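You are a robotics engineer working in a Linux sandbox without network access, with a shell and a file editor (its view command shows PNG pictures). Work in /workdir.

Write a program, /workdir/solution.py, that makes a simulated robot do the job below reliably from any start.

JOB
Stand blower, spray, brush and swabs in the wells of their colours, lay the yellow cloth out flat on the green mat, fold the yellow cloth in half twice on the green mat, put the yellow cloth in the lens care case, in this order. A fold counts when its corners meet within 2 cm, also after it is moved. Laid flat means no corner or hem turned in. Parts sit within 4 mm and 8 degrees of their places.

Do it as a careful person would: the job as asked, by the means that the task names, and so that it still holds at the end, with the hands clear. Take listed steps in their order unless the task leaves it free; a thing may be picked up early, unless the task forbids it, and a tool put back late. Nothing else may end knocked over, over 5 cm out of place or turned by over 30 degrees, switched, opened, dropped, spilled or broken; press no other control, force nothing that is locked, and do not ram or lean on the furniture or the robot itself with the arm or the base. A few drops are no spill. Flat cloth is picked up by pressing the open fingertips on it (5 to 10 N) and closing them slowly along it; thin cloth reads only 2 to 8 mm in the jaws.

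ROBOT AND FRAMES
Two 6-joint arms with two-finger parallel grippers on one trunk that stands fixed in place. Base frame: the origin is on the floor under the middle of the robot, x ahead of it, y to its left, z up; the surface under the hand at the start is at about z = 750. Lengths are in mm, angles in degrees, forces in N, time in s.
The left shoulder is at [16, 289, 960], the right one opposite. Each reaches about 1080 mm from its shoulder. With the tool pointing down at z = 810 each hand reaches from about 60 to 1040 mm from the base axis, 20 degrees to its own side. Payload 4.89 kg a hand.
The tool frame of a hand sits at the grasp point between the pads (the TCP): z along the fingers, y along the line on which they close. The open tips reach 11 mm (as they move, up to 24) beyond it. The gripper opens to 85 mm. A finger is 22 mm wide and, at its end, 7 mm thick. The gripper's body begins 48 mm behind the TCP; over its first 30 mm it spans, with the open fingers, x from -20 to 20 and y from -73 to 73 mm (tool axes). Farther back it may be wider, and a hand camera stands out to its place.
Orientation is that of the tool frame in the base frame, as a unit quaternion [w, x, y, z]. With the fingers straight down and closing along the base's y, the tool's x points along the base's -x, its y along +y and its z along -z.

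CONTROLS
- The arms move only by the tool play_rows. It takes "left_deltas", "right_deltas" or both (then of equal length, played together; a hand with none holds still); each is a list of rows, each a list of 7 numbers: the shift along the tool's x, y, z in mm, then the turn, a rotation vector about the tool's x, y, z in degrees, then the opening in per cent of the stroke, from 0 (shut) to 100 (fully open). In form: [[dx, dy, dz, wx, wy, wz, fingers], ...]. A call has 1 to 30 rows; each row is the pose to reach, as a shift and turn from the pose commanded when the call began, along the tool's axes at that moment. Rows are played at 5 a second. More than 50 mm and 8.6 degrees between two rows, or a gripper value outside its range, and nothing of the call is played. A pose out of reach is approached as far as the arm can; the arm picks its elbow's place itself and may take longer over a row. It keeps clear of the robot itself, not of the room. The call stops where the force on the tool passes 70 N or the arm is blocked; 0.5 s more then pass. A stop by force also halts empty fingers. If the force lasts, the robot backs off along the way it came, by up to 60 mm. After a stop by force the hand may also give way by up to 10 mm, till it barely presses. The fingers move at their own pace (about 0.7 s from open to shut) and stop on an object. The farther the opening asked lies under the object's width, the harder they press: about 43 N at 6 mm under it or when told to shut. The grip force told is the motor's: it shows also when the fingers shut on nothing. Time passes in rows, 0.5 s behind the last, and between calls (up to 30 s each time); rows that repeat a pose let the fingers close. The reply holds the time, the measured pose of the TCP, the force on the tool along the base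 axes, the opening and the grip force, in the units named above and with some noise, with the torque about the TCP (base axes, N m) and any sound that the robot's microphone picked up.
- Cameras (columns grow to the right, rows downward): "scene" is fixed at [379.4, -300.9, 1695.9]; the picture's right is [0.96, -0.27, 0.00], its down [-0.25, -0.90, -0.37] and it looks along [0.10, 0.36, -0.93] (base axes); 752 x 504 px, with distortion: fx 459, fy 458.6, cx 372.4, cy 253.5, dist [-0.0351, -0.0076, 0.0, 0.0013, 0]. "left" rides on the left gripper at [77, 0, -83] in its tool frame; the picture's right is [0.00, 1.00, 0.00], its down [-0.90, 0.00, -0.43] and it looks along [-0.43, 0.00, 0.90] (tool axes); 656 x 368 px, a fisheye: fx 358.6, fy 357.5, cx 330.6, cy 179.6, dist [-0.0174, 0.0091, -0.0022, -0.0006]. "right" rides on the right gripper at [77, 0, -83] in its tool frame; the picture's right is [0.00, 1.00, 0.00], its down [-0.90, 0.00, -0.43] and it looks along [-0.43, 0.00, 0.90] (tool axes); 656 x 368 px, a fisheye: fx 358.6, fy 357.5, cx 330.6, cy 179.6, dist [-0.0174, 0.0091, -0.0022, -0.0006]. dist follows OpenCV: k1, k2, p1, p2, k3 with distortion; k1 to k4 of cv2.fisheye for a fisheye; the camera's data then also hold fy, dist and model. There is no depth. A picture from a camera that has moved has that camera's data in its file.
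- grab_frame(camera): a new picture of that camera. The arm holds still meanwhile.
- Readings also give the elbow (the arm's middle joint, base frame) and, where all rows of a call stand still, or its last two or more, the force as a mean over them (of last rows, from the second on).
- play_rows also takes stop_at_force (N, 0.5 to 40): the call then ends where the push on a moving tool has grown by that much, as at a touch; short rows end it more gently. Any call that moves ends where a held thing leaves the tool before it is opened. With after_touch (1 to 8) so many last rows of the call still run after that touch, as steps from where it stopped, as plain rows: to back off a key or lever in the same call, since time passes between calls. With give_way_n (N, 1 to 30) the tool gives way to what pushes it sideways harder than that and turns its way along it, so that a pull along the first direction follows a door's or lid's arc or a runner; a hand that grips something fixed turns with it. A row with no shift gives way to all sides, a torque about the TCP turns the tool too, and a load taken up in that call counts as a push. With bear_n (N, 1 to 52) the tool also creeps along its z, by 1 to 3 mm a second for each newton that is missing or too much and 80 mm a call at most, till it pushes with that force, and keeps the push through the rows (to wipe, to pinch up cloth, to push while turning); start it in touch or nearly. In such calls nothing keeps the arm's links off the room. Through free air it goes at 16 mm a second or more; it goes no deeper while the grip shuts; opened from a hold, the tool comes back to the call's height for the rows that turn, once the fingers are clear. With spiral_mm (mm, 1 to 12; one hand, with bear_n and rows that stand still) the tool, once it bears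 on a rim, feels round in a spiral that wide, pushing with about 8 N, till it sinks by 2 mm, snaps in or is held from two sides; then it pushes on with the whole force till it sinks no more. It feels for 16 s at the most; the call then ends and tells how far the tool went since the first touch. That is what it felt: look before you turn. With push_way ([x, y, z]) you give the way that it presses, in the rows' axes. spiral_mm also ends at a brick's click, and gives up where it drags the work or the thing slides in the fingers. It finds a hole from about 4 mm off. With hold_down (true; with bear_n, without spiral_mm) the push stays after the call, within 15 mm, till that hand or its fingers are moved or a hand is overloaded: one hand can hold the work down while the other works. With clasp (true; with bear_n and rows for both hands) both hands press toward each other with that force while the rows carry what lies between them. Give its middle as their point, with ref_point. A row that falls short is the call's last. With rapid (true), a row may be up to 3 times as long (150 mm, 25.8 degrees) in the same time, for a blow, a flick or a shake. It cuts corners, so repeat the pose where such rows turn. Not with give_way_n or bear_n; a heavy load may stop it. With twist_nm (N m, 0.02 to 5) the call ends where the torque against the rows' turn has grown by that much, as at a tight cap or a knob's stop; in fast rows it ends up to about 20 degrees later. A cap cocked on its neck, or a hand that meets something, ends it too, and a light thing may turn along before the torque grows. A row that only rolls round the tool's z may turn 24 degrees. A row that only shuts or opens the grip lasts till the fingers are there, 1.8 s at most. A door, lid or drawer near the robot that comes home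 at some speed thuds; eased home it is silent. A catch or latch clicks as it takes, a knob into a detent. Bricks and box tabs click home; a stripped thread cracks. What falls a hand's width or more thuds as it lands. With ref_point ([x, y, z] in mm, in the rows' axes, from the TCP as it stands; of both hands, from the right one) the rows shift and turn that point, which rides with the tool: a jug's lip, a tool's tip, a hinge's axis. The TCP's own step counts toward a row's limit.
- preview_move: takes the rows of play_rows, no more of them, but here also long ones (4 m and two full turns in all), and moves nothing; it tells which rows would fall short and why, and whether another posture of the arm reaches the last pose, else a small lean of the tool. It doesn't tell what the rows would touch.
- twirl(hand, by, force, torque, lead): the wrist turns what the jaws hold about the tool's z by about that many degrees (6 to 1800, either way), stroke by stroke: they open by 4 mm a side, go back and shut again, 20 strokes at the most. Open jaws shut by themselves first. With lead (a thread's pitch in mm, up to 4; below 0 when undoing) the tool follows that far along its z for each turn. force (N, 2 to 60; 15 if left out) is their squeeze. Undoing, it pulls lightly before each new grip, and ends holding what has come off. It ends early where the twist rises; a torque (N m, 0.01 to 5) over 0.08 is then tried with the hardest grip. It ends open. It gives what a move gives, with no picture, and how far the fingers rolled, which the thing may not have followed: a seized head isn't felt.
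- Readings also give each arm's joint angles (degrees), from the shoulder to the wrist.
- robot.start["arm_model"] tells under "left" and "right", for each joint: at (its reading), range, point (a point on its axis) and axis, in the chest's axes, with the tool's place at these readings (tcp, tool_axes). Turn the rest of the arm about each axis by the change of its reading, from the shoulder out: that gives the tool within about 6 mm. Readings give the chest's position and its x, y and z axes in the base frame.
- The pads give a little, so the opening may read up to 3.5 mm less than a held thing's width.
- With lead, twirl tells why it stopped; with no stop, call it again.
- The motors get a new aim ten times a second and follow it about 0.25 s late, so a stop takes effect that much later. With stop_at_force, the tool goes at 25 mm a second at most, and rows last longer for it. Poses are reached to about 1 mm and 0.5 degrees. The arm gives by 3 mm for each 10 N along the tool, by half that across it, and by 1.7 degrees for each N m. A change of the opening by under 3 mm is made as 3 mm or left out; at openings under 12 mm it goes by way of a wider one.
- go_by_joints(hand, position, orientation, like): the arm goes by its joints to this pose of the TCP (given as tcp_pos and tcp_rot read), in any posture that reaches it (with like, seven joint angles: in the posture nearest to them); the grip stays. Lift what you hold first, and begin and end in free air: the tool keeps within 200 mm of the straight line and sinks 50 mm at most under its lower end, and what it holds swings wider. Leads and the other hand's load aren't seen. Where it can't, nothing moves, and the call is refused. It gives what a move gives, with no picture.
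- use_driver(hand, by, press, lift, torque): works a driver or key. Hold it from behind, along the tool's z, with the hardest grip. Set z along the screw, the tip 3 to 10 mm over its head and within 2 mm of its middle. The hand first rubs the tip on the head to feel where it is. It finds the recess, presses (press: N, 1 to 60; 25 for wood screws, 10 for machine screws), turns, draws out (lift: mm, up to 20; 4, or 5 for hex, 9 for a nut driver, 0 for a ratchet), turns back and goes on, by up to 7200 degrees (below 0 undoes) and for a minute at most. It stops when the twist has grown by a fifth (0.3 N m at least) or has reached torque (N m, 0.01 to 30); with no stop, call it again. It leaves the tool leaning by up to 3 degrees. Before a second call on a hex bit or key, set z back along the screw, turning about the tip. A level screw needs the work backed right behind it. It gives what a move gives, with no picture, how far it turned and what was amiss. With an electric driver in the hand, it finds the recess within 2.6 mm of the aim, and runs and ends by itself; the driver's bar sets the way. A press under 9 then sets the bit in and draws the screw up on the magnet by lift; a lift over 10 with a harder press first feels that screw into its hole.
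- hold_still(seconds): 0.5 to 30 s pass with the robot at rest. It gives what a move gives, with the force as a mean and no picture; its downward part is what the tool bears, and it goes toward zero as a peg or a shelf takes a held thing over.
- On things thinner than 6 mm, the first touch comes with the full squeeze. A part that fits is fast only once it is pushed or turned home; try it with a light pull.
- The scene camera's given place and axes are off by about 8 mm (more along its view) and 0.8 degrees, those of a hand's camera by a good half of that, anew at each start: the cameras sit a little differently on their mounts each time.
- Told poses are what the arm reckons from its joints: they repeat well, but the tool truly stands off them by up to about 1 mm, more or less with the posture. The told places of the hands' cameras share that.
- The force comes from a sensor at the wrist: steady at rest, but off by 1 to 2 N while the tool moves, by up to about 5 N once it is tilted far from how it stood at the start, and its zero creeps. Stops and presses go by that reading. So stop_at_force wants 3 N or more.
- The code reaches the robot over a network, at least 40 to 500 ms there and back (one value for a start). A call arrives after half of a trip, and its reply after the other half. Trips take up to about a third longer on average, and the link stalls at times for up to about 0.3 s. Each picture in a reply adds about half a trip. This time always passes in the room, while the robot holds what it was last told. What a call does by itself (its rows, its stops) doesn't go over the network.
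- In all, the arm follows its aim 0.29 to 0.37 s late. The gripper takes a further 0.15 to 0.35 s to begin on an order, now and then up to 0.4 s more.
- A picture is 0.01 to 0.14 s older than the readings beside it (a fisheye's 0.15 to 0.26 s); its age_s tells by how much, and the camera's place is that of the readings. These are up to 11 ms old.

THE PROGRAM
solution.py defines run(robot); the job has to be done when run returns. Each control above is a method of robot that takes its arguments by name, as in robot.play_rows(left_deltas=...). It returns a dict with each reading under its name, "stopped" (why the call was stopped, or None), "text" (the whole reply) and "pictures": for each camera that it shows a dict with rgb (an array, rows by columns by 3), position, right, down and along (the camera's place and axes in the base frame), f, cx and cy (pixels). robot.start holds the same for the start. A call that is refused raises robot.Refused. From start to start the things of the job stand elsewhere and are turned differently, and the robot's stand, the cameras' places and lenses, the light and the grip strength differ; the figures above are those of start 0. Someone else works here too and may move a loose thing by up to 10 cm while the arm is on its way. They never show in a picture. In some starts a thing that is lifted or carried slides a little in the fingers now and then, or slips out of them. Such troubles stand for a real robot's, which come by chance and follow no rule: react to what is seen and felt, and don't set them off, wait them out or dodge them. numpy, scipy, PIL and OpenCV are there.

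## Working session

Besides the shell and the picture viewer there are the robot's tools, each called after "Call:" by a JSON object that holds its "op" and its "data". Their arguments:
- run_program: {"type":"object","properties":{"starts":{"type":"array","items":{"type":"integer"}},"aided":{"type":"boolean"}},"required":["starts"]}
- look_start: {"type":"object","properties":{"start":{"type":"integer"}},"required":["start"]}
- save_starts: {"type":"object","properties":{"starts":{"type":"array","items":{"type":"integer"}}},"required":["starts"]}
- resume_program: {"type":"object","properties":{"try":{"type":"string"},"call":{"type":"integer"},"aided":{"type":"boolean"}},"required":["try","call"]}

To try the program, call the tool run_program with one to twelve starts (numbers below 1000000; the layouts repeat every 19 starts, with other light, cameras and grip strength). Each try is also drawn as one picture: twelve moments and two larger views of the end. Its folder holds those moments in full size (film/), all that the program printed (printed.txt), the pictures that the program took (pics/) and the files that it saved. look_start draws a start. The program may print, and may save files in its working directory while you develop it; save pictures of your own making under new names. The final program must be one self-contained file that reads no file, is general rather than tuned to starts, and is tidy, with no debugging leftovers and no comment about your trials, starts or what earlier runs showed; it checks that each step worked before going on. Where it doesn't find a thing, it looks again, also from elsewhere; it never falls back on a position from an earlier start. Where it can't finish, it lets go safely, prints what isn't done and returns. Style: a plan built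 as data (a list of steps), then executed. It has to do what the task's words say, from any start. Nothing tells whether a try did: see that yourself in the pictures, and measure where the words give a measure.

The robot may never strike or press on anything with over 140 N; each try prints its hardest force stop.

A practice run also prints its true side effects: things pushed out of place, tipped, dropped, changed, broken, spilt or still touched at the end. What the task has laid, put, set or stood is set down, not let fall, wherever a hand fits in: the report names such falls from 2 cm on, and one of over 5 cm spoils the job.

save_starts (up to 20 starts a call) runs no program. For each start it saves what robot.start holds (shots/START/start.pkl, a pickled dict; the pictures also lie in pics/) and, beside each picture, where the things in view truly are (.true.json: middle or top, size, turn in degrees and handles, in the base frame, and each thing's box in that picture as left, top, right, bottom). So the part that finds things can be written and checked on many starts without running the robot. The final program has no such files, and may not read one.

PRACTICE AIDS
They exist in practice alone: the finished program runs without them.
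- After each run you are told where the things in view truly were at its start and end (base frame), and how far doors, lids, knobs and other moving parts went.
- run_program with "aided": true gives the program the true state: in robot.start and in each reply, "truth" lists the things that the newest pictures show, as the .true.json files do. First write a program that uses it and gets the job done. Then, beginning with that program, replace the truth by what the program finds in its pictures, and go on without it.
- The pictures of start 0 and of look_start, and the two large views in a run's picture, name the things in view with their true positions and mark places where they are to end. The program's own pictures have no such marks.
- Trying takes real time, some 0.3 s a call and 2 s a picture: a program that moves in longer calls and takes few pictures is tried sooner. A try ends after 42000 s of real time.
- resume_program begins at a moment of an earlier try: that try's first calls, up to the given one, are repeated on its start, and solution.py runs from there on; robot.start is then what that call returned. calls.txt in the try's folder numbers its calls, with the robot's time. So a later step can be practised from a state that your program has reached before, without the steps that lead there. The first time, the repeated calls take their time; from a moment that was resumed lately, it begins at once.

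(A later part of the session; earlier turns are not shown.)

```bash
cd /workdir; cat dev/src/00*.py dev/src/10_camera.py dev/src/20_vision.py
```

```text
"""Stands four lens care items in their wells, spreads and folds the cloth, and packs it.

Lengths are in mm, angles in degrees, forces in N; places are in the base frame.
"""
import itertools
from collections import namedtuple

import cv2
import numpy as np
from scipy import ndimage
from scipy.optimize import least_squares, minimize
from scipy.spatial.transform import Rotation as Rot

HANDS = ('left', 'right')
TABLE_Z = 750.0
MAT_Z = 752.0


class Trouble(Exception):
    """A step cannot be finished."""


# ---------------------------------------------------------------- plane geometry

def unit(angle):
    return np.array([np.cos(np.radians(angle)), np.sin(np.radians(angle))])


def heading(v):
    return float(np.degrees(np.arctan2(v[1], v[0])))


def turned(points, angle):
    c, s = unit(angle)
    return np.asarray(points, float) @ np.array([[c, s], [-s, c]])


def wrap(angle, near=0.0, period=360.0):
    return (angle - near + period / 2) % period - period / 2 + near


def norm(v):
    return np.linalg.norm(v, axis=-1)


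def at(xy, z):
    return np.array([xy[0], xy[1], z], float)


def box_corners(middle, size, angle=0.0):
    signs = np.array([[1, 1], [-1, 1], [-1, -1], [1, -1]])
    return turned(signs * np.asarray(size) / 2, angle) + middle


def box_distance(points, middle, size, angle=0.0):
    """Signed distance of points from a rectangle, negative inside."""
    q = np.abs(turned(np.asarray(points) - middle, -angle)) - np.asarray(size) / 2
    return norm(np.maximum(q, 0)) + np.minimum(q.max(axis=-1), 0)


# ---------------------------------------------------------------- cameras

class View:
    """A picture with its camera; `mount` is a small shift and turn of the camera in its own axes."""

    def __init__(self, picture, mount=None, gap=85.0):
        self.picture = picture
        self.rgb = np.ascontiguousarray(picture['rgb'])
        self.fisheye = picture.get('model') == 'fisheye'
        self.dist = np.array(picture.get('dist', np.zeros(5)), float)
        self.focal = np.array([picture['f'], picture.get('fy', picture['f'])])
        self.middle = np.array([picture['cx'], picture['cy']])
        self.told_axes = np.stack([picture[k] for k in ('right', 'down', 'along')], axis=1)
        self.eye, self.axes = self.pose(np.zeros(6) if mount is None else mount)
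        self.clear = np.ones(self.rgb.shape[:2], np.uint8)
        if self.fisheye:
            finger = FINGER_SHUT + (FINGER_OPEN - FINGER_SHUT) * gap / 85
            for side in (1, -1):
                cv2.fillPoly(self.clear, [np.int32(finger * [side, 1] + self.middle)], 0)

    def pose(self, mount):
        turn = Rot.from_rotvec(mount[3:], degrees=True).as_matrix()
        return self.picture['position'] + self.told_axes @ mount[:3], self.told_axes @ turn

    def project(self, points):
        x, y, z = np.moveaxis((np.asarray(points, float) - self.eye) @ self.axes, -1, 0)
        k = self.dist
        if self.fisheye:
            r = np.maximum(np.hypot(x, y), 1e-9)
            t = np.arctan2(r, z)
            gain = t * np.polyval([k[3], k[2], k[1], k[0], 1], t * t) / r
            u, v = x * gain, y * gain
            valid = t < 1.35
        else:
            a, b = x / np.maximum(z, 1), y / np.maximum(z, 1)
            r2 = a * a + b * b
            gain = np.polyval([k[4], k[1], k[0], 1], r2)
            u = a * gain + 2 * k[2] * a * b + k[3] * (r2 + 2 * a * a)
            v = b * gain + k[2] * (r2 + 2 * b * b) + 2 * k[3] * a * b
            valid = r2 < 1.6
        return np.where(valid[..., None], np.stack([u, v], -1) * self.focal + self.middle, -1000.0)

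    def rays(self, pixels):
        """Unit rays through pixels, in the camera's own axes."""
        matrix = np.array([[self.focal[0], 0, self.middle[0]], [0, self.focal[1], self.middle[1]], [0, 0, 1]])
        undo = cv2.fisheye.undistortPoints if self.fisheye else cv2.undistortPoints
        flat = undo(np.asarray(pixels, float).reshape(-1, 1, 2), matrix, self.dist).reshape(-1, 2)
        rays = np.column_stack([flat, np.ones(len(flat))])
        return rays / norm(rays)[:, None]

    def on_level(self, pixels, z):
        return hit_level(self.eye, self.rays(pixels) @ self.axes.T, z)

    def sample(self, image, points):
        uv = self.project(points).astype(np.float32)
        grid = uv.reshape(-1, uv.shape[-2], 2)
        out = cv2.remap(image, grid[..., 0], grid[..., 1], cv2.INTER_LINEAR)
        return out.reshape(uv.shape[:-1] + image.shape[2:])


def hit_level(eye, rays, z):
    return eye[:2] + rays[:, :2] * ((z - eye[2]) / np.minimum(rays[:, 2], -1e-3))[:, None]


# A finger's outline in a hand camera's picture, in pixels from the middle.
FINGER_OPEN = np.array([[325, 200], [275, 115], [200, 110], [150, 42], [105, 42], [90, 95], [115, 200]])
FINGER_SHUT = np.array([[290, 200], [130, 90], [60, 80], [38, 14], [-4, 14], [-4, 95], [-4, 200]])


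class Plan:
    """A view redrawn from above on the level z: rows run along x, columns along y."""

    def __init__(self, view, middle, half, z, step=1.0):
        self.view, self.z, self.step = view, z, step
        self.origin = np.asarray(middle, float)[:2] - half
        count = int(2 * half / step) + 1
        self.xy = self.origin + step * np.stack(np.mgrid[:count, :count], -1)
        uv = view.project(np.dstack([self.xy, np.full((count, count), z)])).astype(np.float32)
        self.rgb = cv2.remap(view.rgb, uv[..., 0], uv[..., 1], cv2.INTER_LINEAR)
        self.seen = cv2.remap(view.clear * 255, uv[..., 0], uv[..., 1], cv2.INTER_LINEAR) > 250

    def place(self, pixels):
        return self.origin + self.step * np.asarray(pixels, float)[..., ::-1]

    def read(self, image, xy):
        index = np.moveaxis((np.asarray(xy, float) - self.origin) / self.step, -1, 0)
        return ndimage.map_coordinates(image, index, order=1, mode='constant')


def peak(scores):
    """Place (column, row) and height of a map's peak, to a fraction of a cell."""
    _, top, _, (col, row) = cv2.minMaxLoc(scores)
    place = np.array([col, row], float)
    if 0 < col < scores.shape[1] - 1 and 0 < row < scores.shape[0] - 1:
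        for axis, (a, b) in enumerate([(scores[row, col - 1], scores[row, col + 1]),
                                       (scores[row - 1, col], scores[row + 1, col])]):
            place[axis] += 0.5 * (b - a) / max(2 * top - a - b, 1e-6)
    return place, top


def common_marks(first, second, middle, search):
    """Rays of two views to the same marks in the grain of the table top."""
    patch, plans, greys = 14, [], []
    for view in (first, second):
        plan = Plan(view, middle, 330, TABLE_Z)
        grey = np.log(plan.rgb.astype(np.float32)[..., :2].sum(axis=2) + 20)
        greys.append(cv2.GaussianBlur(grey, (0, 0), 1.2) - cv2.GaussianBlur(grey, (0, 0), 6))
        plans.append(plan)
    bare = [(is_colour(p.rgb, 'wood') | is_colour(p.rgb, 'green')) & p.seen for p in plans]
    usable = ndimage.minimum_filter(ndimage.median_filter(bare[0] & bare[1], 5), 2 * patch + 9, mode='constant')
    usable &= ndimage.minimum_filter(np.ones_like(usable), 2 * (patch + search) + 3, mode='constant')
    marks = cv2.goodFeaturesToTrack(greys[0], 250, 0.002, 12, mask=usable.astype(np.uint8), blockSize=13)
    pairs = []
    for col, row in ([] if marks is None else marks[:, 0].astype(int)):
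        reach = patch + search
        scores = cv2.matchTemplate(greys[1][row - reach:row + reach + 1, col - reach:col + reach + 1],
                                   greys[0][row - patch:row + patch + 1, col - patch:col + patch + 1],
                                   cv2.TM_CCOEFF_NORMED)
        place, score = peak(scores)
        if score > 0.7 and np.abs(place - search).max() < search - 1:
            pairs.append([[col, row], place - search + [col, row]])
    pairs = np.array(pairs, float).reshape(-1, 2, 2)
    rays = []
    for k, plan in enumerate(plans):
        points = np.column_stack([plan.place(pairs[:, k]), np.full(len(pairs), TABLE_Z)])
        rays.append((points - plan.view.eye) @ plan.view.axes)
    levels = np.where(plans[0].read(is_colour(plans[0].rgb, 'green') * 1.0, plans[0].place(pairs[:, 0])) > 0.5,
                      MAT_Z, TABLE_Z)
    return rays[0], rays[1], levels


def fit_mounts(shots, middle):
    """How each camera sits on its mount, from the agreement of its views of the table top."""
    names = sorted({name for name, _ in shots})
    spread = np.concatenate([[8, 8, 12, 0.8, 0.8, 0.8] if n == 'scene' else [4, 4, 4, 0.5, 0.5, 0.5]
                             for n in names])
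    values, misses = np.zeros(6 * len(names)), np.zeros(0)
    for search in (26, 6):
        mounts = dict(zip(names, values.reshape(-1, 6)))
        views = [(name, View(picture, mounts[name])) for name, picture in shots]
        links = [(a, b, *common_marks(a[1], b[1], middle, search))
                 for a, b in itertools.combinations(views, 2)]

        def gaps(x):
            trial = dict(zip(names, x.reshape(-1, 6)))
            out = []
            for a, b, rays_a, rays_b, levels in links:
                (eye_a, axes_a), (eye_b, axes_b) = a[1].pose(trial[a[0]]), b[1].pose(trial[b[0]])
                out.append(hit_level(eye_a, rays_a @ axes_a.T, levels) - hit_level(eye_b, rays_b @ axes_b.T, levels))
            return np.concatenate(out)

        for scale in (4.0, 0.7):
            values = least_squares(lambda x: np.concatenate([gaps(x).ravel(), x / spread]), values,
                                   loss='cauchy', f_scale=scale, x_scale=spread, max_nfev=25).x
        misses = norm(gaps(values))
    return dict(zip(names, values.reshape(-1, 6))), misses


# ---------------------------------------------------------------- colours

# Hue range (0 to 180, may wrap), least saturation, least brightness.
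COLOURS = {
    'wood': (170, 15, 45, 30),
    'orange': (5, 18, 120, 70),
    'yellow': (18, 36, 70, 45),
    'green': (40, 88, 70, 25),
    'blue': (98, 120, 80, 35),
    'purple': (128, 158, 70, 30),
}


def is_colour(rgb, name):
    low, high, saturation, brightness = COLOURS[name]
    h, s, v = cv2.split(cv2.cvtColor(rgb, cv2.COLOR_RGB2HSV))
    hue = (h >= low) & (h <= high) if low < high else (h >= low) | (h <= high)
    return hue & (s >= saturation) & (v >= brightness)


def ramp(x, low, high):
    return np.clip((x - low) / (high - low), 0, 1).astype(np.float32)


def likeness(rgb, name):
    """How much each pixel looks like the paint of an item or of its well, 0 to 1."""
    soft = cv2.GaussianBlur(rgb, (0, 0), 0.7)
    r, g, b = np.moveaxis(soft.astype(np.float32) + 4, -1, 0)
    top = np.maximum(np.maximum(r, g), b)
    colourless = ramp((top - np.minimum(np.minimum(r, g), b)) / top, 0.42, 0.25)
    if name == 'plain':
        return colourless
    if name == 'dark':
        return ramp(r / np.median(r), 0.75, 0.45)
    if name == 'orange':
        return is_colour(soft, name) * ramp((g - b) / top, 0.15, 0.27)
    if name == 'green':
        return is_colour(soft, name) * ramp(b / g, 0.67, 0.57)
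    return is_colour(soft, name).astype(np.float32)


def largest_patch(mask):
    labels, count = ndimage.label(mask)
    return labels == 1 + np.argmax(np.bincount(labels.ravel())[1:]) if count else mask


def climb(score, start, steps):
    """The nearest maximum of a score."""
    start = np.asarray(start, float)
    found = minimize(lambda x: -score(x), start, method='Nelder-Mead',
                     options={'initial_simplex': np.vstack([start, start + np.diag(steps)]),
                              'xatol': 0.03, 'fatol': 1e-4})
    return found.x, -found.fun


def grid(*ranges):
    """All combinations of (half width, step) offsets."""
    axes = [np.arange(-half, half + step / 2, step) for half, step in ranges]
    return np.stack(np.meshgrid(*axes, indexing='ij'), -1).reshape(-1, len(axes))


# ---------------------------------------------------------------- the mat

MAT_SIZE = np.array([296.0, 320.0])
Spot = namedtuple('Spot', 'middle angle')


def find_mat(views, near, half):
    """The mat, placed by its near, far and right edges; the case may cover its left part."""
    plans = [Plan(view, near, half, MAT_Z, 2.0) for view in views]
    green = np.any([is_colour(p.rgb, 'green') & p.seen for p in plans], axis=0)
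    patch = largest_patch(ndimage.binary_opening(green, np.ones((9, 9))))
    if patch.sum() * 4 < 0.3 * MAT_SIZE.prod():
        return None
    points = plans[0].xy[patch & ~ndimage.binary_erosion(patch)]
    angle = min(np.arange(-20, 20.1, 0.25),
                key=lambda a: np.ptp(turned(points, -a)[:, 0]) - np.percentile(turned(points - points.mean(0), -a)[:, 1], 1)
                + np.percentile(turned(points - points.mean(0), -a)[:, 1], 12))
    x, y = turned(points, -angle).T
    if abs(np.ptp(x) - MAT_SIZE[0]) > 25:
        return None
    middle = [(x.min() + x.max()) / 2, np.percentile(y, 6) - 1 + MAT_SIZE[1] / 2]
    return Spot(turned(middle, angle), float(angle))


# ---------------------------------------------------------------- the items

# parts: (colour, [(height, radius), ...]) from the foot up; well: place in the case's own axes.
Item = namedtuple('Item', 'name colour parts width grip_height well well_radius')
ITEMS = (
    Item('blower', 'orange', [('orange', [(0, 17), (20, 17), (32, 22), (52, 22), (68, 8)]),
                              ('dark', [(68, 6.5), (98, 2)])], 44, 56, (-68, 98.3), 20),
    Item('spray', 'blue', [('blue', [(0, 15), (58, 15)]),
                           ('plain', [(58, 9), (68, 9), (68.1, 6.5), (83, 6.5)])], 30, 53, (-18, 98.3), 18),
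    Item('brush', 'green', [('green', [(0, 11), (48, 11)]), (None, [(48, 8.5), (60, 8.5)]),
                            ('plain', [(60, 8), (78, 11.5), (88, 6)])], 22, 50, (27, 98.3), 14),
    Item('swabs', 'purple', [('purple', [(0, 13), (62, 13)]),
                             ('plain', [(62, 14), (74, 14)])], 26, 48, (71, 98.3), 16),
)
CIRCLE = np.array([unit(a) for a in range(0, 360, 6)])


def item_height(item):
    return item.parts[-1][1][-1][0]


def slices(item):
    """Height, radius and part number of thin slices of an item."""
    rows = []
    for number, (_, profile) in enumerate(item.parts):
        heights, radii = np.array(profile, float).T
        for h in np.linspace(heights[0], heights[-1], int(np.ptp(heights) / 2) + 1):
            rows.append((h, np.interp(h, heights, radii), number))
    return np.array(rows).T


def discs(item, eye, foot):
    """An upright item's slices as the eye throws them on the level of its foot."""
    heights, radii, numbers = slices(item)
    gain = (eye[2] - foot[2]) / (eye[2] - foot[2] - heights)
    return eye[:2] + (foot[:2] - eye[:2]) * gain[:, None], radii * gain, numbers.astype(int)


def outline(middles, radii):
    """Points and outward normals round a union of discs."""
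    points = middles[:, None] + radii[:, None, None] * CIRCLE
    depth = (radii - norm(points[:, :, None] - middles)).max(axis=2)
    points, normals = points[depth < 0.02], np.broadcast_to(CIRCLE, points.shape)[depth < 0.02]
    _, keep = np.unique(np.round(points / 2.5), axis=0, return_index=True)
    return points[keep], normals[keep]


def item_scores(view, item, feet):
    """For each foot place, how well the colours show the item upright there; and the share of it in view."""
    feet = np.asarray(feet, float)
    maps = {c: likeness(view.rgb, c) for c, _ in item.parts if c}
    clear = (view.clear * ~is_colour(view.rgb, 'yellow')).astype(np.float32)
    away = feet[:, :2] - view.eye[:2]
    distances = norm(away)
    along = away / np.maximum(distances, 1e-6)[:, None]
    across = along[:, ::-1] * [-1, 1]
    scores, shares = np.zeros(len(feet)), np.zeros(len(feet))
    bands = np.round(distances / 20)
    for band in np.unique(bands):
        chosen = np.flatnonzero(bands == band)
        foot = at(view.eye[:2] + [distances[chosen].mean(), 0], feet[0, 2])
        middles, radii, numbers = discs(item, view.eye, foot)
        middles = middles - foot[:2]
        rim, normals = outline(middles, radii)
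        cells = grid((2 * radii.max() + middles[-1, 0], 3.0), (radii.max(), 3.0))
        inside = norm(cells[:, None] - middles) < radii
        owner = np.where(inside, numbers, -1).max(axis=1)

        def mean_of(image, local, most):
            local = local[np.linspace(0, len(local) - 1, min(most, len(local))).astype(int)]
            xy = (feet[chosen, None, :2] + local[:, :1] * along[chosen, None] + local[:, 1:] * across[chosen, None])
            points = np.dstack([xy, np.full(xy.shape[:2], feet[0, 2])])
            seen = view.sample(clear, points)
            return (view.sample(image, points) * seen).sum(axis=1) / np.maximum(seen.sum(axis=1), 1), seen.mean(axis=1)

        body = cells[owner == 0] if (owner == 0).sum() > 5 else rim
        head_colour = item.parts[-1][0]
        in_body, share = mean_of(maps[item.colour], body, 50)
        round_body, _ = mean_of(maps[item.colour], rim + 4 * normals, 40)
        in_head, _ = mean_of(maps[head_colour], cells[owner == len(item.parts) - 1], 25)
        scores[chosen] = (in_body - round_body) * (0.4 + 0.6 * in_head)
        shares[chosen] = share
    return scores, shares


def edge_score(view, item, foot):
    """A score of the sideways shift of an upright item: the colour step across its outline."""
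    plan = Plan(view, foot, 230, foot[2], 0.75)
    logs = np.log(cv2.GaussianBlur(plan.rgb.astype(np.float32), (0, 0), 0.8) + 12)
    layers = [logs[..., 1] * 0.7, (logs[..., 0] - logs[..., 1]) * 1.5, (logs[..., 1] - logs[..., 2]) * 1.5]
    middles, radii, _ = discs(item, view.eye, foot)
    rim, normals = outline(middles, radii)
    nearest = np.abs(norm(rim[:, None] - middles) - radii).argmin(axis=1)
    gain = (radii / slices(item)[1])[nearest, None]
    keep = plan.read(ndimage.binary_erosion(plan.seen, iterations=6) * 1.0, rim) > 0.9
    rim, normals, gain = rim[keep], normals[keep], gain[keep]

    def score(shift):
        points = rim + gain * np.asarray(shift)[..., None, :]
        steps = [plan.read(layer, points + 1.2 * normals) - plan.read(layer, points - 1.2 * normals) for layer in layers]
        return np.sqrt(np.sqrt(np.square(steps).sum(axis=0))).sum(axis=-1) / 60
    return score


def find_item(views, item, near, half, level=TABLE_Z, exclude=None):
    """Where an item stands upright, or None."""
    def best_of(places):
        feet = np.column_stack([places, np.full(len(places), level)])
        scores, shares = np.moveaxis(np.array([item_scores(v, item, feet) for v in views]), 1, 0)
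        weights = ramp(shares, 0.3, 0.7)
        total = (scores * weights).sum(axis=0) / np.maximum(weights.sum(axis=0), 1)
        return places[total.argmax()], total.max()

    places = np.asarray(near) + grid((half, 4.0), (half, 4.0))
    if exclude is not None:
        places = places[~exclude(places)]
    place, score = best_of(places)
    place, score = best_of(place + grid((6, 1.0), (6, 1.0)))
    note('item', item.name, place, score)
    if score < 0.25:
        return None
    edges = [edge_score(v, item, at(place, level)) for v in views]
    shifts = grid((4, 1.0), (4, 1.0))
    start = shifts[sum(edge(shifts) for edge in edges).argmax()]
    return place + climb(lambda x: sum(edge(x) for edge in edges), start, [0.5, 0.5])[0]


# ---------------------------------------------------------------- the case

CASE_SIZE = np.array([200.0, 275.0])
CASE_TOP_Z, WELL_TOP_Z, CASE_FLOOR_Z = 779.0, 772.0, 755.0
TRAY_MIDDLE, TRAY_SIZE = np.array([0.0, -38.0]), np.array([194.0, 193.0])
CASE_WALLS = [((-98.5, -136), (-98.5, 136)), ((98.5, -136), (98.5, 136)), ((-98.5, -136), (98.5, -136)),
              ((-98.5, 136), (98.5, 136)), ((-98.5, 60), (98.5, 60))]


def on_case(case, local):
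    return case.middle + turned(local, case.angle)


def ridge_score(view, points, normals, z, width):
    """A score of the case's place: how much brighter than their sides the given thin rims are."""
    image = np.log(cv2.GaussianBlur(view.rgb.astype(np.float32).sum(axis=2), (0, 0), 0.8) + 30)
    local = points + np.array([0, -width, width])[:, None, None] * normals
    clear = cv2.erode(view.clear, np.ones((5, 5)), borderValue=0)

    def score(x):
        xy = turned(local, x[2]) + x[:2]
        uv = view.project(np.dstack([xy, np.full(xy.shape[:2], z + (x[3] if len(x) > 3 else 0))]))
        index = [uv[..., 1], uv[..., 0]]
        rim, one, other = ndimage.map_coordinates(image, index, order=1, mode='nearest')
        seen = ndimage.map_coordinates(clear, index, order=0).all(axis=0)
        return (np.tanh(2 * rim - one - other) * seen).sum() / len(points)
    return score


def wall_score(view):
    points = np.concatenate([np.linspace(a, b, 40) for a, b in CASE_WALLS])
    normals = np.concatenate([[(1, 0) if a[0] == b[0] else (0, 1)] * 40 for a, b in CASE_WALLS])
    return ridge_score(view, points, normals, CASE_TOP_Z, 3.5)


def ring_score(view, items):
    points = np.concatenate([item.well + item.well_radius * CIRCLE for item in items])
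    return ridge_score(view, points, np.concatenate([CIRCLE] * len(items)), WELL_TOP_Z, 2.6)


def find_case(views, near, half):
    """The case, by its grey shape and the colours of its wells, then by the rims of its walls."""
    step = 4.0
    plans = [Plan(view, near, half + 200, WELL_TOP_Z + 4, step / 2) for view in views]
    seen = np.maximum(sum(p.seen.astype(np.float32) for p in plans), 1)

    def merged(maps, size):
        return cv2.blur(sum(m * p.seen for m, p in zip(maps, plans)).astype(np.float32) / seen, (size, size))

    grey = merged([2 * likeness(p.rgb, 'plain') - 1 for p in plans], 5)
    paints = [merged([likeness(p.rgb, item.colour) for p in plans], 19) for item in ITEMS]
    body = grid((88, 44), (125, 25))
    body = body[body[:, 1] < 60]
    edge = np.concatenate([np.linspace(a, b, 6, endpoint=False) for a, b in
                           zip(box_corners(0, CASE_SIZE + 34), np.roll(box_corners(0, CASE_SIZE + 34), 1, axis=0))])
    margin, size = int(200 / (step / 2)), len(grey)

    def shifted(image, local, angle):
        rows, cols = np.round(turned(local, angle) / (step / 2)).astype(int) + margin
        return image[rows:rows + size - 2 * margin:2, cols:cols + size - 2 * margin:2]

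    best = (-np.inf, None)
    for angle in np.arange(0, 360, 4.0):
        shape = (sum(shifted(grey, p, angle) for p in body) / len(body)
                 - sum(shifted(grey, p, angle) for p in edge) / len(edge))
        colour = sum(np.minimum(shifted(paint, item.well, angle), 0.3) for paint, item in zip(paints, ITEMS))
        total = (shape + colour) * (colour > 0.35)
        index = np.unravel_index(total.argmax(), total.shape)
        if total[index] > best[0]:
            best = (total[index], np.array([*plans[0].xy[margin + 2 * index[0], margin + 2 * index[1]], angle]))
    if best[0] < 1.2:
        return None
    rims = [score for view in views for score in (wall_score(view), ring_score(view, ITEMS))]

    def score(x):
        return sum(rim(x) for rim in rims) / len(views)

    guess = best[1]
    for offsets in (grid((24, 3), (9, 3), (3, 1.5)), grid((3, 1), (3, 1), (1.5, 0.5))):
        guess = max(guess + np.column_stack([turned(offsets[:, :2], guess[2]), offsets[:, 2]]), key=score)
    guess, height = climb(score, guess, [0.5, 0.5, 0.3])
    note('case', guess, best[0], height)
    return Spot(guess[:2], wrap(guess[2])) if height > 0.15 else None


def find_well(view, case, item, empty):
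    """From close by: the case as its bright rims show it, set by the item's own well; None if they are elsewhere."""
    rings, walls, own = ring_score(view, empty), wall_score(view), ring_score(view, [item])
    guess = np.array([*case.middle, case.angle])
    guess = max(guess + grid((6, 1), (6, 1), (0, 1)), key=lambda x: rings(x) + walls(x))
    guess, _ = climb(lambda x: rings(x) + walls(x), [*guess, 0], [0.5, 0.5, 0.3, 1.0])
    shift, height = climb(lambda x: own([*(guess[:2] + x), *guess[2:]]), [0, 0], [0.4, 0.4])
    note('well', guess, shift, height)
    return Spot(guess[:2] + shift, wrap(guess[2])) if height > 0.25 and norm(shift) < 2.5 else None


# ---------------------------------------------------------------- the cloth

CLOTH_SIDE = 246.0
SPACING = 2.0       # between the points of an outline

# inward: heading of the bisector into the cloth; rise: how far two views of it differ, nil where it lies flat.
Corner = namedtuple('Corner', 'tip inward angle rise index')
# outline: anticlockwise from above; middle, size, angle: the smallest rectangle round it.
Cloth = namedtuple('Cloth', 'outline corners area middle size angle')


def cross(a, b):
    return a[..., 0] * b[..., 1] - a[..., 1] * b[..., 0]


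def area_of(outline):
    return cross(outline, np.roll(outline, -1, axis=0)).sum() / 2


def line_through(points):
    """A point and the direction of the best line through points."""
    middle = points.mean(axis=0)
    way = np.linalg.svd(points - middle, full_matrices=False)[2][0]
    return middle, way * np.sign(way @ (points[-1] - points[0]))


def meeting(a, b):
    return a[0] + a[1] * cross(b[0] - a[0], b[1]) / cross(a[1], b[1])


def yellow_patch(plan):
    yellow = ndimage.binary_opening(is_colour(cv2.GaussianBlur(plan.rgb, (0, 0), 0.8), 'yellow'), np.ones((3, 3)))
    return ndimage.binary_fill_holes(largest_patch(yellow & plan.seen))


def outline_of(plan, patch):
    contours, _ = cv2.findContours(patch.astype(np.uint8), cv2.RETR_EXTERNAL, cv2.CHAIN_APPROX_NONE)
    points = ndimage.gaussian_filter1d(plan.place(contours[0][:, 0]), 1.5, axis=0, mode='wrap')
    points = points if area_of(points) > 0 else points[::-1]
    points = np.vstack([points, points[:1]])
    along = np.concatenate([[0], np.cumsum(norm(np.diff(points, axis=0)))])
    return np.column_stack([np.interp(np.arange(0, along[-1], SPACING), along, c) for c in points.T])


def corners_of(outline, rises):
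    """The pointed places of an outline."""
    before, after = outline - np.roll(outline, 9, axis=0), np.roll(outline, -9, axis=0) - outline
    turns = np.degrees(np.arctan2(cross(before, after), (before * after).sum(axis=1)))
    rises = ndimage.uniform_filter1d(rises, 31, mode='wrap')
    corners = []
    for index in np.flatnonzero((turns > 35) & (turns == ndimage.maximum_filter1d(turns, 15, mode='wrap'))):
        one, two = (line_through(outline.take(index + way * np.arange(2, 17), axis=0, mode='wrap')) for way in (1, -1))
        angle = wrap(heading(two[1]) - heading(one[1]), 180)
        if 20 < angle < 150:
            tip = meeting(one, two)
            tip = tip if norm(tip - outline[index]) < 5 else outline[index]
            corners.append(Corner(tip, heading(one[1]) + angle / 2, angle, rises[index], index))
    return corners


def find_cloth(views, near, level=MAT_Z, whole=True, half=300):
    """The cloth as far as the views agree on it; with `whole`, None unless each shows all of it."""
    plans = [Plan(view, near, half, level + 2) for view in views]
    patches = [yellow_patch(plan) for plan in plans]
    if whole and any((patch & ~ndimage.binary_erosion(plan.seen, iterations=3)).any() for plan, patch in zip(plans, patches)):
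        return None
    common = largest_patch(np.all(patches, axis=0))
    if common.sum() < 3000:
        return None
    outline = outline_of(plans[0], common)
    rises = plans[0].read(ndimage.distance_transform_edt(np.any(patches, axis=0)), outline) - 1
    middle, size, angle = cv2.minAreaRect(outline.astype(np.float32))
    size = size[::-1] if abs(wrap(angle, 0, 180)) > 45 else size
    return Cloth(outline, corners_of(outline, rises), common.sum(), np.array(middle), np.array(size), wrap(angle, 0, 90))


def corner_near(cloth, xy, within):
    corners = [c for c in (cloth.corners if cloth else []) if norm(c.tip - xy) < within]
    return min(corners, key=lambda c: norm(c.tip - xy), default=None)


def is_flat(cloth):
    """Four square corners, a full side apart: no corner or hem is turned in."""
    tips = np.array([c.tip for c in cloth.corners if abs(c.angle - 90) < 16]).reshape(-1, 2)
    sides = norm(tips - np.roll(tips, 1, axis=0))
    return len(tips) == 4 and np.abs(sides - CLOTH_SIDE).max() < 11 and cloth.area > 0.94 * CLOTH_SIDE ** 2cat: 'dev/src/00*.py': No such file or directory
```

```bash
cd /workdir; cat dev/src/30_motion.py dev/src/40_items.py
```

```text
# ---------------------------------------------------------------- the robot

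OPEN = 85.0
POINTING_DOWN = Rot.from_matrix(np.diag([-1.0, 1.0, -1.0]))
CAMERA_BACK, CAMERA_UP = 77.0, 83.0
OUTWARD = {'left': 1.0, 'right': -1.0}

# yaw: heading from the camera to the fingers, which close across it; lean: where the fingertips point.
Pose = namedtuple('Pose', 'pos yaw gap lean', defaults=[(0.0, 0.0)])


class Slipped(Exception):
    """What a hand held has left it."""


class Blocked(Exception):
    """A move ended against something."""


def rotation(pose):
    tilt = Rot.from_rotvec([pose.lean[1], -pose.lean[0], 0], degrees=True)
    return tilt * Rot.from_euler('z', pose.yaw, degrees=True) * POINTING_DOWN


def between(a, b, share):
    return Pose(*(np.asarray(p, float) + (np.asarray(q, float) - p) * share for p, q in zip(a, b)))


def tip_reach(gap):
    """How far the fingertips stand out beyond the grasp point."""
    return 24 - 13 * (gap / OPEN) ** 2.5


def other(hand):
    return HANDS[1 - HANDS.index(hand)]


class Rig:
    """The two arms and three cameras, moved by poses in the base frame."""

    def __init__(self, robot):
        self.robot = robot
        self.readings = dict(robot.start)
        self.mounts = {}
        chest = np.array(robot.start['chest position'])
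        self.shoulder = {hand: chest + robot.start['arm_model'][hand]['point'][0] for hand in HANDS}
        self.aim = {hand: Pose(None, 0.0, min(self.width(hand), OPEN)) for hand in HANDS}
        for hand in HANDS:
            self.sync(hand)

    def pos(self, hand):
        return np.array(self.readings[hand + '_tcp_pos'], float)

    def force(self, hand):
        return np.array(self.readings[hand + '_contact_force'], float)

    def width(self, hand):
        return self.readings[hand + '_width']

    def sync(self, hand, pressing=0.0):
        """Takes the measured pose as the commanded one; a pressing arm has given way."""
        w, x, y, z = self.readings[hand + '_tcp_rot']
        turn = Rot.from_quat([x, y, z, w])
        axis = turn.apply([0, 0, 1])
        lean = axis[:2] / max(norm(axis[:2]), 1e-9) * np.degrees(np.arccos(np.clip(-axis[2], -1, 1)))
        level = rotation(Pose(None, 0.0, 0.0, lean))
        yaw = -np.degrees((level.inv() * turn).as_rotvec()[2])
        old = self.aim[hand]
        self.aim[hand] = Pose(self.pos(hand) + 0.3 * pressing * axis, wrap(yaw, old.yaw), old.gap, lean)

    def bearing(self, hand, xy):
        """The heading of the arm when its hand is over a place."""
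        way = np.asarray(xy)[:2] - self.shoulder[hand][:2]
        return heading(way) + OUTWARD[hand] * np.degrees(np.arcsin(min(133 / norm(way), 1)))

    def reaches(self, hand, pose, margin=12.0):
        axis = rotation(pose).apply([0, 0, 1])
        wrist = np.asarray(pose.pos) - 242 * axis
        bearing = self.bearing(hand, wrist)
        normal = at(unit(bearing + 90), 0)
        link = np.cross(axis, normal)
        knuckle = wrist - 100 * link / norm(link) - self.shoulder[hand]
        span = norm(knuckle - normal * (knuckle @ normal))
        return 150 < span < 817 - margin and abs(pose.yaw - bearing) < 165

    def yaws(self, hand, xy, yaw, period=180.0):
        """The equivalent yaws that the wrist can take over a place, the nearest to its present one first."""
        choices = wrap(yaw, 0, period) + period * np.arange(-4, 5)
        return sorted(choices[np.abs(choices - self.bearing(hand, xy)) < 160], key=lambda y: abs(y - self.aim[hand].yaw))

    def move(self, paths, step=45.0, hold=0, **options):
        """Moves hands together through equally many poses each; True if a touch that was asked for ended it."""
        rows = {hand: [self.aim[hand]] for hand in paths}
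        for leg in zip(*paths.values()):
            starts = [rows[hand][-1] for hand in paths]
            count = max(max(norm(np.asarray(b.pos) - a.pos) / step,
                            (abs(b.yaw - a.yaw) + norm(np.asarray(b.lean) - a.lean)) / 8.0, 1)
                        for a, b in zip(starts, leg))
            count = int(np.ceil(count))
            for hand, a, b in zip(paths, starts, leg):
                rows[hand] += [between(a, b, k / count) for k in range(1, count + 1)]
        rows = {hand: poses[1:] + poses[-1:] * hold for hand, poses in rows.items()}
        while left := len(next(iter(rows.values()))):
            size = int(np.ceil(left / np.ceil(left / 30)))
            played = self.play({hand: poses[:size] for hand, poses in rows.items()}, options)
            if not played:
                return True
            rows = {hand: poses[played:] for hand, poses in rows.items()}
        return False

    def play(self, rows, options):
        """Plays one call and tells how many of its rows are done; none after a touch that was asked for."""
        deltas = {}
        for hand, poses in rows.items():
            start, back = self.aim[hand].pos, rotation(self.aim[hand]).inv()
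            deltas[hand + '_deltas'] = [
                [*back.apply(pose.pos - start).tolist(), *(back * rotation(pose)).as_rotvec(degrees=True).tolist(),
                 float(np.clip(pose.gap / OPEN * 100, 0, 100))] for pose in poses]
        reply = self.robot.play_rows(**deltas, **options)
        self.readings.update(reply)
        stopped = reply['stopped']
        for hand, poses in rows.items():
            self.aim[hand] = poses[-1]
            if stopped or 'bear_n' in options or norm(self.pos(hand) - poses[-1].pos) > 8:
                self.sync(hand, 0.0 if stopped else options.get('bear_n', 0.0))
        note('move', stopped, options, *[(hand, self.pos(hand), self.force(hand), self.width(hand)) for hand in rows])
        misses = sum(norm([pose.pos - self.pos(hand) for pose in poses]) for hand, poses in rows.items())
        if not stopped:
            return len(misses)
        if 'left the tool' in stopped:
            if all(self.pinches(hand) for hand in rows):    # only a fold of cloth has settled in the jaws
                return int(misses.argmin()) + 1
            raise Slipped(stopped)
        if 'stop_at_force' in options or 'spiral_mm' in options:
            return 0
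        raise Blocked(stopped)

    def pinches(self, hand):
        """Whether jaws that are told to shut have something thin between them."""
        return self.aim[hand].gap == 0 and self.width(hand) > 0.3

    def go(self, hand, *poses, **options):
        return self.move({hand: poses}, **options)

    def changed(self, hand, rise=0.0, **parts):
        """The hand's commanded pose with some parts changed."""
        pose = self.aim[hand]._replace(**parts)
        return pose._replace(pos=pose.pos + np.array([0, 0, rise]))

    def over(self, hand, pose, height):
        """Up to a height, across at that height and down to a pose."""
        now = self.aim[hand]
        top = max(height, pose.pos[2])
        return [now._replace(pos=at(now.pos, max(now.pos[2], height))), pose._replace(pos=at(pose.pos, top)), pose]

    def settle(self, *hands):
        self.move({hand: [self.aim[hand]] for hand in hands}, hold=1)

    def picture(self, camera):
        return self.robot.grab_frame(camera=camera)['pictures'][camera]

    def view(self, camera):
        """A new picture; a hand that takes one is at rest in free air, so its pose is read anew."""
        if camera in HANDS:
            self.sync(camera)
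        return View(self.picture(camera), self.mounts.get(camera), self.width(camera) if camera in HANDS else OPEN)


def camera_over(xy, height, yaw, back=0.0):
    """The pose that has the hand's camera at a height, `back` short of a place."""
    return Pose(at(np.asarray(xy) + unit(yaw) * (CAMERA_BACK - back), height - CAMERA_UP), yaw, OPEN)


# ---------------------------------------------------------------- the work place

CLEAR_Z = 905.0     # a hand's grasp point at this height passes over everything on the table


class Bench:
    """The robot and what is known of the things before it."""

    def __init__(self, robot):
        self.rig = Rig(robot)
        self.mat = None
        self.case = None
        self.case_home = None
        self.loose = {}     # item name -> where it stands on the table
        self.stood = []     # the items in their wells
        self.heap = np.zeros((0, 2))
        self.cloth = None
        self.busy = None    # the hand that carries an item

    def on_mat(self, x, y):
        return self.mat.middle + turned([x, y], self.mat.angle)

    def idle_gap(self, hand):
        return self.rig.aim[hand].gap if hand == self.busy else OPEN

    def rest_pose(self, hand):
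        return Pose(np.array([340.0, OUTWARD[hand] * 520, 1030.0]), 0.0, self.idle_gap(hand))

    def park(self, *hands):
        rig = self.rig
        away = [hand for hand in hands if norm(rig.aim[hand].pos - self.rest_pose(hand).pos) > 10]
        if away:
            rig.move({hand: rig.over(hand, self.rest_pose(hand), CLEAR_Z) for hand in away})

    def look(self, hand, pose):
        pose = pose._replace(gap=self.idle_gap(hand))
        self.rig.go(hand, *self.rig.over(hand, pose, CLEAR_Z), hold=2)
        return self.rig.view(hand)

    def look_at(self, hand, xy, height, yaw=0.0):
        """A view with a place in the middle of the part of the picture that the fingers leave free."""
        pose = camera_over(xy, height, yaw, 0.3 * (height - TABLE_Z))
        while not self.rig.reaches(hand, pose):
            pose = pose._replace(pos=pose.pos + at(unit(heading(self.rig.shoulder[hand] - pose.pos)), 0) * 10)
        return self.look(hand, pose)

    def overview(self):
        """Views of the whole work place, from the scene camera and from both hands."""
        rig = self.rig
        self.park(*HANDS)
        views = [rig.view('scene')]
        for hand in HANDS:
            views.append(self.look_at(hand, self.on_mat(0, OUTWARD[hand] * 280), 1150))
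        return views


def survey(bench):
    """Finds the mat, measures how the cameras sit, then finds the case, the items and the cloth."""
    rig = bench.rig
    start_views = [View(picture) for picture in rig.robot.start['pictures'].values()]
    bench.park(*HANDS)
    shots = [('scene', rig.picture('scene'))]
    ahead = np.array([600.0, 0.0])
    mat = find_mat([View(shots[0][1])], ahead, 500) or find_mat(start_views, ahead, 500)
    for hand in HANDS:
        if mat is None:
            mat = find_mat([bench.look_at(hand, ahead + [0, OUTWARD[hand] * 100], 1250)], ahead, 500)
            bench.park(hand)
    if mat is None:
        raise Trouble('the green mat is not in sight')
    bench.mat = mat
    for yaw, height, back in ((80, 1010, 90), (0, 1100, 130), (-80, 1050, 110)):
        rig.move({hand: [camera_over(bench.on_mat(-40, OUTWARD[hand] * 240), height, OUTWARD[hand] * yaw, back)]
                  for hand in HANDS}, hold=2)
        shots += [(hand, rig.picture(hand)) for hand in HANDS]
    rig.mounts, misses = fit_mounts(shots, mat.middle)
    note('mounts', rig.mounts, len(misses), np.median(misses))
    views = [View(picture, rig.mounts[name]) for name, picture in shots]
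    bench.mat = find_mat(views, mat.middle, 300) or mat
    bench.case = find_case(views[:1] + views[1::2], bench.on_mat(0, 250), 300)
    if bench.case is None:
        locate_case(bench, 'left')
    take_stock(bench, views[:1] + views[2::2], bench.on_mat(0, -280), 300)


def take_stock(bench, views, near, half):
    """Notes where the loose items and the cloth are."""
    for item in ITEMS:
        if item not in bench.stood:
            place = find_item(views, item, near, half, exclude=lambda xy: in_case(bench, xy))
            if place is not None:
                bench.loose[item.name] = place
    plan = Plan(views[0], near, half, TABLE_Z + 15, 10.0)
    bench.heap = plan.xy[largest_patch(is_colour(plan.rgb, 'yellow'))]


def in_case(bench, xy):
    return box_distance(xy, bench.case.middle, CASE_SIZE, bench.case.angle) < 8


def locate_case(bench, hand, view=None):
    """Finds the case again: in a given view, then from above, then from everywhere."""
    near = bench.case.middle if bench.case else bench.on_mat(0, 250)
    case = view and find_case([view], near, 130)
    case = case or find_case([bench.look_at(hand, near, 1100)], near, 200)
    case = case or find_case(bench.overview(), bench.on_mat(0, 200), 450)
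    if not case:
        raise Trouble('the lens care case is not in sight')
    bench.case = case
    return case


# ---------------------------------------------------------------- standing the items

def obstacles(bench, but=None):
    """Places, radii and top heights of what stands about."""
    things = [(bench.loose[i.name], i.width / 2, TABLE_Z + item_height(i))
              for i in ITEMS if i.name in bench.loose and i is not but]
    things += [(on_case(bench.case, i.well), i.width / 2, CASE_FLOOR_Z + item_height(i)) for i in bench.stood]
    return things


def hand_clearance(bench, xy, yaw, but=None):
    """The room between a low hand (fingers, knuckles and camera) and the things that stand about."""
    room = [min(box_distance(place, xy, (34, 136), yaw), box_distance(place, xy - unit(yaw) * 70, (50, 40), yaw) + 25) - radius
            for place, radius, _ in obstacles(bench, but)]
    return min(room, default=100.0)


def grasp_yaw(bench, hand, item, place, liked):
    def merit(yaw):
        tips = place + np.outer([-1, 1], unit(yaw + 90)) * (item.width / 2 + 16)
        cloth = min(norm(bench.heap[:, None] - tips).min(initial=30.0), 30)
        return min(hand_clearance(bench, place, yaw, item), 25) + 0.4 * cloth - 0.02 * abs(yaw - liked)
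    return max(bench.rig.bearing(hand, place) + np.arange(-140, 141, 10), key=merit)


def carry_path(bench, item, start, goal):
    """Poses that take an item from one pose to another, as low as the things on the way allow."""
    count = int(max(norm(goal.pos[:2] - start.pos[:2]) / 15, 1)) + 1
    poses = [between(start, goal, share) for share in np.linspace(0, 1, count + 1)]
    xy = np.array([pose.pos[:2] for pose in poses])
    foot = np.full(len(xy), MAT_Z + 12)
    foot[box_distance(xy, bench.case.middle, CASE_SIZE, bench.case.angle) < 45] = CASE_TOP_Z + 14
    if len(bench.heap):
        foot[norm(xy[:, None] - bench.heap).min(axis=1) < item.width / 2 + 12] = TABLE_Z + 70
    for place, radius, top in obstacles(bench, item):
        for k, pose in enumerate(poses):
            if norm(xy[k] - place) < radius + item.width / 2 + 8 or \
                    box_distance(place, xy[k], (30, item.width + 24), pose.yaw) < radius + 4:
                foot[k] = max(foot[k], top + 10)
            elif box_distance(place, xy[k], (40, 140), pose.yaw) < radius + 6:
                foot[k] = max(foot[k], top - item.grip_height - 5)
    foot = ndimage.maximum_filter1d(foot, 3)
    foot = np.max(foot - 15 * np.abs(np.arange(len(xy))[:, None] - np.arange(len(xy))), axis=1)
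    lifted = [pose._replace(pos=at(pose.pos, z + item.grip_height)) for pose, z in zip(poses, foot)]
    bends = [k for k in range(len(xy)) if k in (0, len(xy) - 1) or abs(foot[k - 1] - 2 * foot[k] + foot[k + 1]) > 1]
    return [lifted[k] for k in bends] + [goal]


def holds(rig, hand, item):
    return -4.5 < rig.width(hand) - item.width < 7


def pick_item(bench, hand, item, liked_yaw):
    """Takes an upright item from the table; False if it is not where it was last seen or is missed."""
    rig = bench.rig
    gap = item.width + 24
    place = bench.loose[item.name]
    height = CLEAR_Z
    for _ in range(5):
        yaw = grasp_yaw(bench, hand, item, place, liked_yaw) if height == CLEAR_Z else rig.aim[hand].yaw
        pose = Pose(at(place, height), yaw, gap)
        if not rig.reaches(hand, pose):
            return False
        rig.go(hand, *(rig.over(hand, pose, CLEAR_Z) if height == CLEAR_Z else [pose]), hold=2)
        view = rig.view(hand)
        seen = find_item([view], item, place, 130, exclude=lambda xy: in_case(bench, xy))
        if seen is None:
            del bench.loose[item.name]
            return False
        shift, place = norm(seen - place), seen
        bench.loose[item.name] = place
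        if height < CLEAR_Z and shift < 4:
            break
        height = CLEAR_Z if shift > 15 else TABLE_Z + item_height(item) + tip_reach(gap) + 8
    else:
        return False
    grip = Pose(at(place, TABLE_Z + item.grip_height), rig.aim[hand].yaw, gap)
    rig.go(hand, grip._replace(pos=at(place, height)))
    if rig.go(hand, grip, step=5, stop_at_force=5):
        rig.go(hand, rig.changed(hand, 70))
        return False
    rig.go(hand, grip._replace(gap=item.width + 6), grip._replace(gap=item.width - 7), hold=1)
    if not holds(rig, hand, item):
        rig.go(hand, grip, rig.changed(hand, 70, gap=gap))
        return False
    del bench.loose[item.name]
    bench.busy = hand
    return True


def let_go(bench, hand, item):
    """Opens the fingers round a standing item and lifts them clear of it."""
    rig, bench.busy = bench.rig, None
    loose = rig.changed(hand, gap=item.width + 12)
    rig.go(hand, loose, hold=1)
    rig.go(hand, loose._replace(pos=loose.pos + [0, 0, item_height(item) - item.grip_height + 35]), step=20)


def set_down(bench, hand, item, place):
    rig = bench.rig
    above = rig.changed(hand, pos=at(place, MAT_Z + item.grip_height + 12))
    rig.go(hand, *carry_path(bench, item, rig.aim[hand], above), step=30)
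    rig.go(hand, rig.changed(hand, -30), step=3, stop_at_force=4)
    let_go(bench, hand, item)
    bench.loose[item.name] = np.asarray(place, float)


def free_spot(bench, item, hands):
    """A place on or by the mat, clear of other things, that the given hands reach."""
    def merit(xy):
        room = [norm(xy - place) - radius for place, radius, _ in obstacles(bench, item)]
        room += [box_distance(xy, bench.case.middle, CASE_SIZE, bench.case.angle) + 20,
                 norm(bench.heap - xy).min(initial=200.0) + 20]
        return min(*room, 95) - 0.05 * norm(xy - bench.on_mat(-40, -60))
    places = [bench.on_mat(x - 10, y - 20) for x, y in grid((80, 20), (120, 20))]
    return max((xy for xy in places
                if all(bench.rig.reaches(h, Pose(at(xy, CLEAR_Z), 0.0, OPEN), 25) for h in hands)), key=merit)


def well_poses(bench, hand, item):
    """Where the hand holds an item to look at its well, and where the item then stands in it."""
    well = on_case(bench.case, item.well)
    for yaw in (*bench.rig.yaws(hand, well, bench.case.angle + 180, 360), *bench.rig.yaws(hand, well, bench.case.angle, 360)):
        across = unit(bench.case.angle + 90)
        looking = Pose(at(well - 45 * across, CASE_TOP_Z + 16 + item.grip_height), yaw, item.width - 7)
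        seated = looking._replace(pos=at(well, CASE_FLOOR_Z + item.grip_height))
        if all(bench.rig.reaches(hand, p._replace(pos=at(p.pos, CLEAR_Z + 20))) for p in (looking, seated)):
            return looking, seated
    return None


def lower_into(rig, hand, item, mouth):
    """Lowers the held item into the well under a pose, feeling round the rim if it catches; True once it is in."""
    def depth():
        return WELL_TOP_Z + item.grip_height - rig.pos(hand)[2]

    rig.go(hand, mouth._replace(pos=at(mouth.pos, rig.aim[hand].pos[2])), mouth, step=15, hold=1)
    rig.go(hand, mouth._replace(pos=mouth.pos - [0, 0, 38]), step=3, stop_at_force=5)
    caught = depth()
    note('depth', caught)
    if caught > 12:
        return True
    rig.go(hand, rig.aim[hand], hold=2, bear_n=9, spiral_mm=5)
    note('spiral', depth(), rig.pos(hand) - mouth.pos, rig.readings['text'][:400].replace('\n', ' | '))
    return depth() > min(caught + 9, 13)


def put_in_well(bench, hand, item):
    """Stands the held item in its well; False if it is still in the hand."""
    rig = bench.rig
    empty = [i for i in ITEMS if i not in bench.stood]
    for _ in range(3):
        poses = well_poses(bench, hand, item)
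        if poses is None:
            return False
        looking, seated = poses
        rig.go(hand, *carry_path(bench, item, rig.aim[hand], looking), step=35, hold=2)
        if not holds(rig, hand, item):
            raise Slipped(item.name)
        case = find_well(rig.view(hand), bench.case, item, empty)
        if case is None:
            rig.go(hand, rig.changed(hand, 170), hold=2)
            locate_case(bench, hand, rig.view(hand))
            continue
        bench.case = case
        if lower_into(rig, hand, item, seated._replace(pos=at(on_case(case, item.well), WELL_TOP_Z + 9 + item.grip_height))):
            let_go(bench, hand, item)
            return True
        rig.go(hand, rig.changed(hand, 30), step=15)
    return False


def stands_in_well(bench, hand, item):
    rig = bench.rig
    rig.go(hand, rig.changed(hand, pos=at(rig.aim[hand].pos, CLEAR_Z + 10), gap=OPEN), hold=2)
    view = rig.view(hand)
    for _ in range(2):
        well = on_case(bench.case, item.well)
        place = find_item([view], item, well, 12, CASE_FLOOR_Z)
        note('stands', None if place is None else place - well)
        if place is not None and norm(place - well) < 5:
            return True
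        view = bench.look_at(hand, bench.case.middle, 1080)
        locate_case(bench, hand, view)
    return False


def stand_item(bench, item):
    rig = bench.rig
    for _ in range(8):
        if item.name not in bench.loose:
            take_stock(bench, bench.overview(), bench.on_mat(0, -100), 500)
            if item.name not in bench.loose:
                continue
        above = Pose(at(bench.loose[item.name], CLEAR_Z), 0.0, OPEN)
        takers = [hand for hand in HANDS[::-1] if rig.reaches(hand, above, 20)]
        if not takers:
            raise Trouble(f'the {item.name} is out of reach')
        hand = next((h for h in takers if well_poses(bench, h, item)), takers[0])
        bench.park(other(hand))
        poses = well_poses(bench, hand, item)
        try:
            if not pick_item(bench, hand, item, poses[0].yaw if poses else rig.aim[hand].yaw):
                continue
            if not put_in_well(bench, hand, item):
                set_down(bench, hand, item, free_spot(bench, item, HANDS))
            elif stands_in_well(bench, hand, item):
                bench.stood.append(item)
                return
        except (Slipped, Blocked):
            bench.busy = None
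            rig.go(hand, rig.changed(hand, 80, gap=OPEN))
    raise Trouble(f'the {item.name} does not stand in its well')


# ---------------------------------------------------------------- making room on the mat

WORK_SIZE = MAT_SIZE + [40, -10]


def free_table(views, case, near):
    """A map of how far each place is from anything that lies on the table, the case apart."""
    plans = [Plan(view, near, 420, TABLE_Z, 3.0) for view in views]
    bare = np.any([(is_colour(p.rgb, 'wood') | is_colour(p.rgb, 'green')) & p.seen for p in plans], axis=0)
    bare |= box_distance(plans[0].xy, case.middle, CASE_SIZE, case.angle) < 18
    return plans[0], ndimage.distance_transform_edt(~ndimage.binary_opening(~bare, np.ones((4, 4)))) * 3.0


def slide_case(bench, goal):
    """Takes the case by a wall of its tray and slides it, unturned, till its middle is at the goal."""
    rig, hand = bench.rig, 'left'
    bench.park(other(hand))
    for _ in range(4):
        case = locate_case(bench, hand)
        shift = goal - case.middle
        if norm(shift) < 12:
            return
        grips = []
        for local, along in (((0, -136), 0), ((-98.5, -45), 90), ((98.5, -45), 90)):
            xy = on_case(case, local)
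            for yaw in rig.yaws(hand, xy, case.angle + along):
                pose = Pose(at(xy, CASE_TOP_Z + 6), yaw, 24.0)
                if all(rig.reaches(hand, pose._replace(pos=at(p, CLEAR_Z))) for p in (xy, xy + shift)):
                    grips.append((min(hand_clearance(bench, xy, yaw), 50) - 0.3 * xy[1] - 0.05 * abs(yaw), pose))
        if not grips:
            break
        pose = max(grips, key=lambda grip: grip[0])[1]
        above = pose._replace(pos=pose.pos + [0, 0, 26])
        try:
            rig.go(hand, *rig.over(hand, above, CLEAR_Z))
            if not rig.go(hand, pose, step=5, stop_at_force=6):
                rig.go(hand, pose._replace(gap=0.0), hold=1)
                if rig.width(hand) > 0.4:
                    rig.go(hand, rig.changed(hand, 4), hold=2)
                    end = rig.changed(hand, pos=rig.aim[hand].pos + at(shift, 0))
                    rig.go(hand, between(rig.aim[hand], end, 0.03), between(rig.aim[hand], end, 0.97), end, step=8)
                    rig.go(hand, rig.changed(hand, -4), step=2)
        except (Slipped, Blocked):
            pass
        rig.go(hand, rig.changed(hand, gap=24.0))
        rig.go(hand, rig.changed(hand, 40))
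    if norm(goal - locate_case(bench, hand).middle) > 25:
        raise Trouble('the case could not be slid')


def make_room(bench):
    """Slides the case off the part of the mat that the cloth needs."""
    bench.park('right')
    view = bench.look_at('left', bench.case.middle + [30, 60], 1150)
    case = locate_case(bench, 'left', view)
    rim = np.concatenate([on_case(case, np.linspace(a, b, 25)) for a, b in CASE_WALLS[:4]])

    def overlap(shift):
        return max(-box_distance(rim + shift, bench.mat.middle, WORK_SIZE, bench.mat.angle).min(), 0)

    if overlap(np.zeros(2)) < 15:
        return
    views = [view, bench.look_at('left', case.middle + [60, 140], 1120, -70), bench.rig.view('scene')]
    plan, room = free_table(views, case, case.middle + [0, 60])
    front = turned(rim - bench.mat.middle, -bench.mat.angle)[:, 0].min() + MAT_SIZE[0] / 2
    over_table = rim[turned(rim - bench.mat.middle, -bench.mat.angle)[:, 0] > 50 - MAT_SIZE[0] / 2]

    def cost(shift):
        tight = max(15 - min(plan.read(room, over_table + shift * [1, share]).min() for share in (0.5, 1)), 0)
        return norm(shift) + 6 * overlap(shift) + 30 * tight + 30 * max(min(front, 0) - front - shift[0], 0)

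    shift = min(grid((60, 10), (110, 5)) + [-20, 110], key=cost)
    note('shift', shift, cost(shift))
    bench.case_home = case.middle
    slide_case(bench, case.middle + shift)


def case_back(bench):
    if bench.case_home is not None:
        slide_case(bench, bench.case_home)
        bench.case_home = None
```

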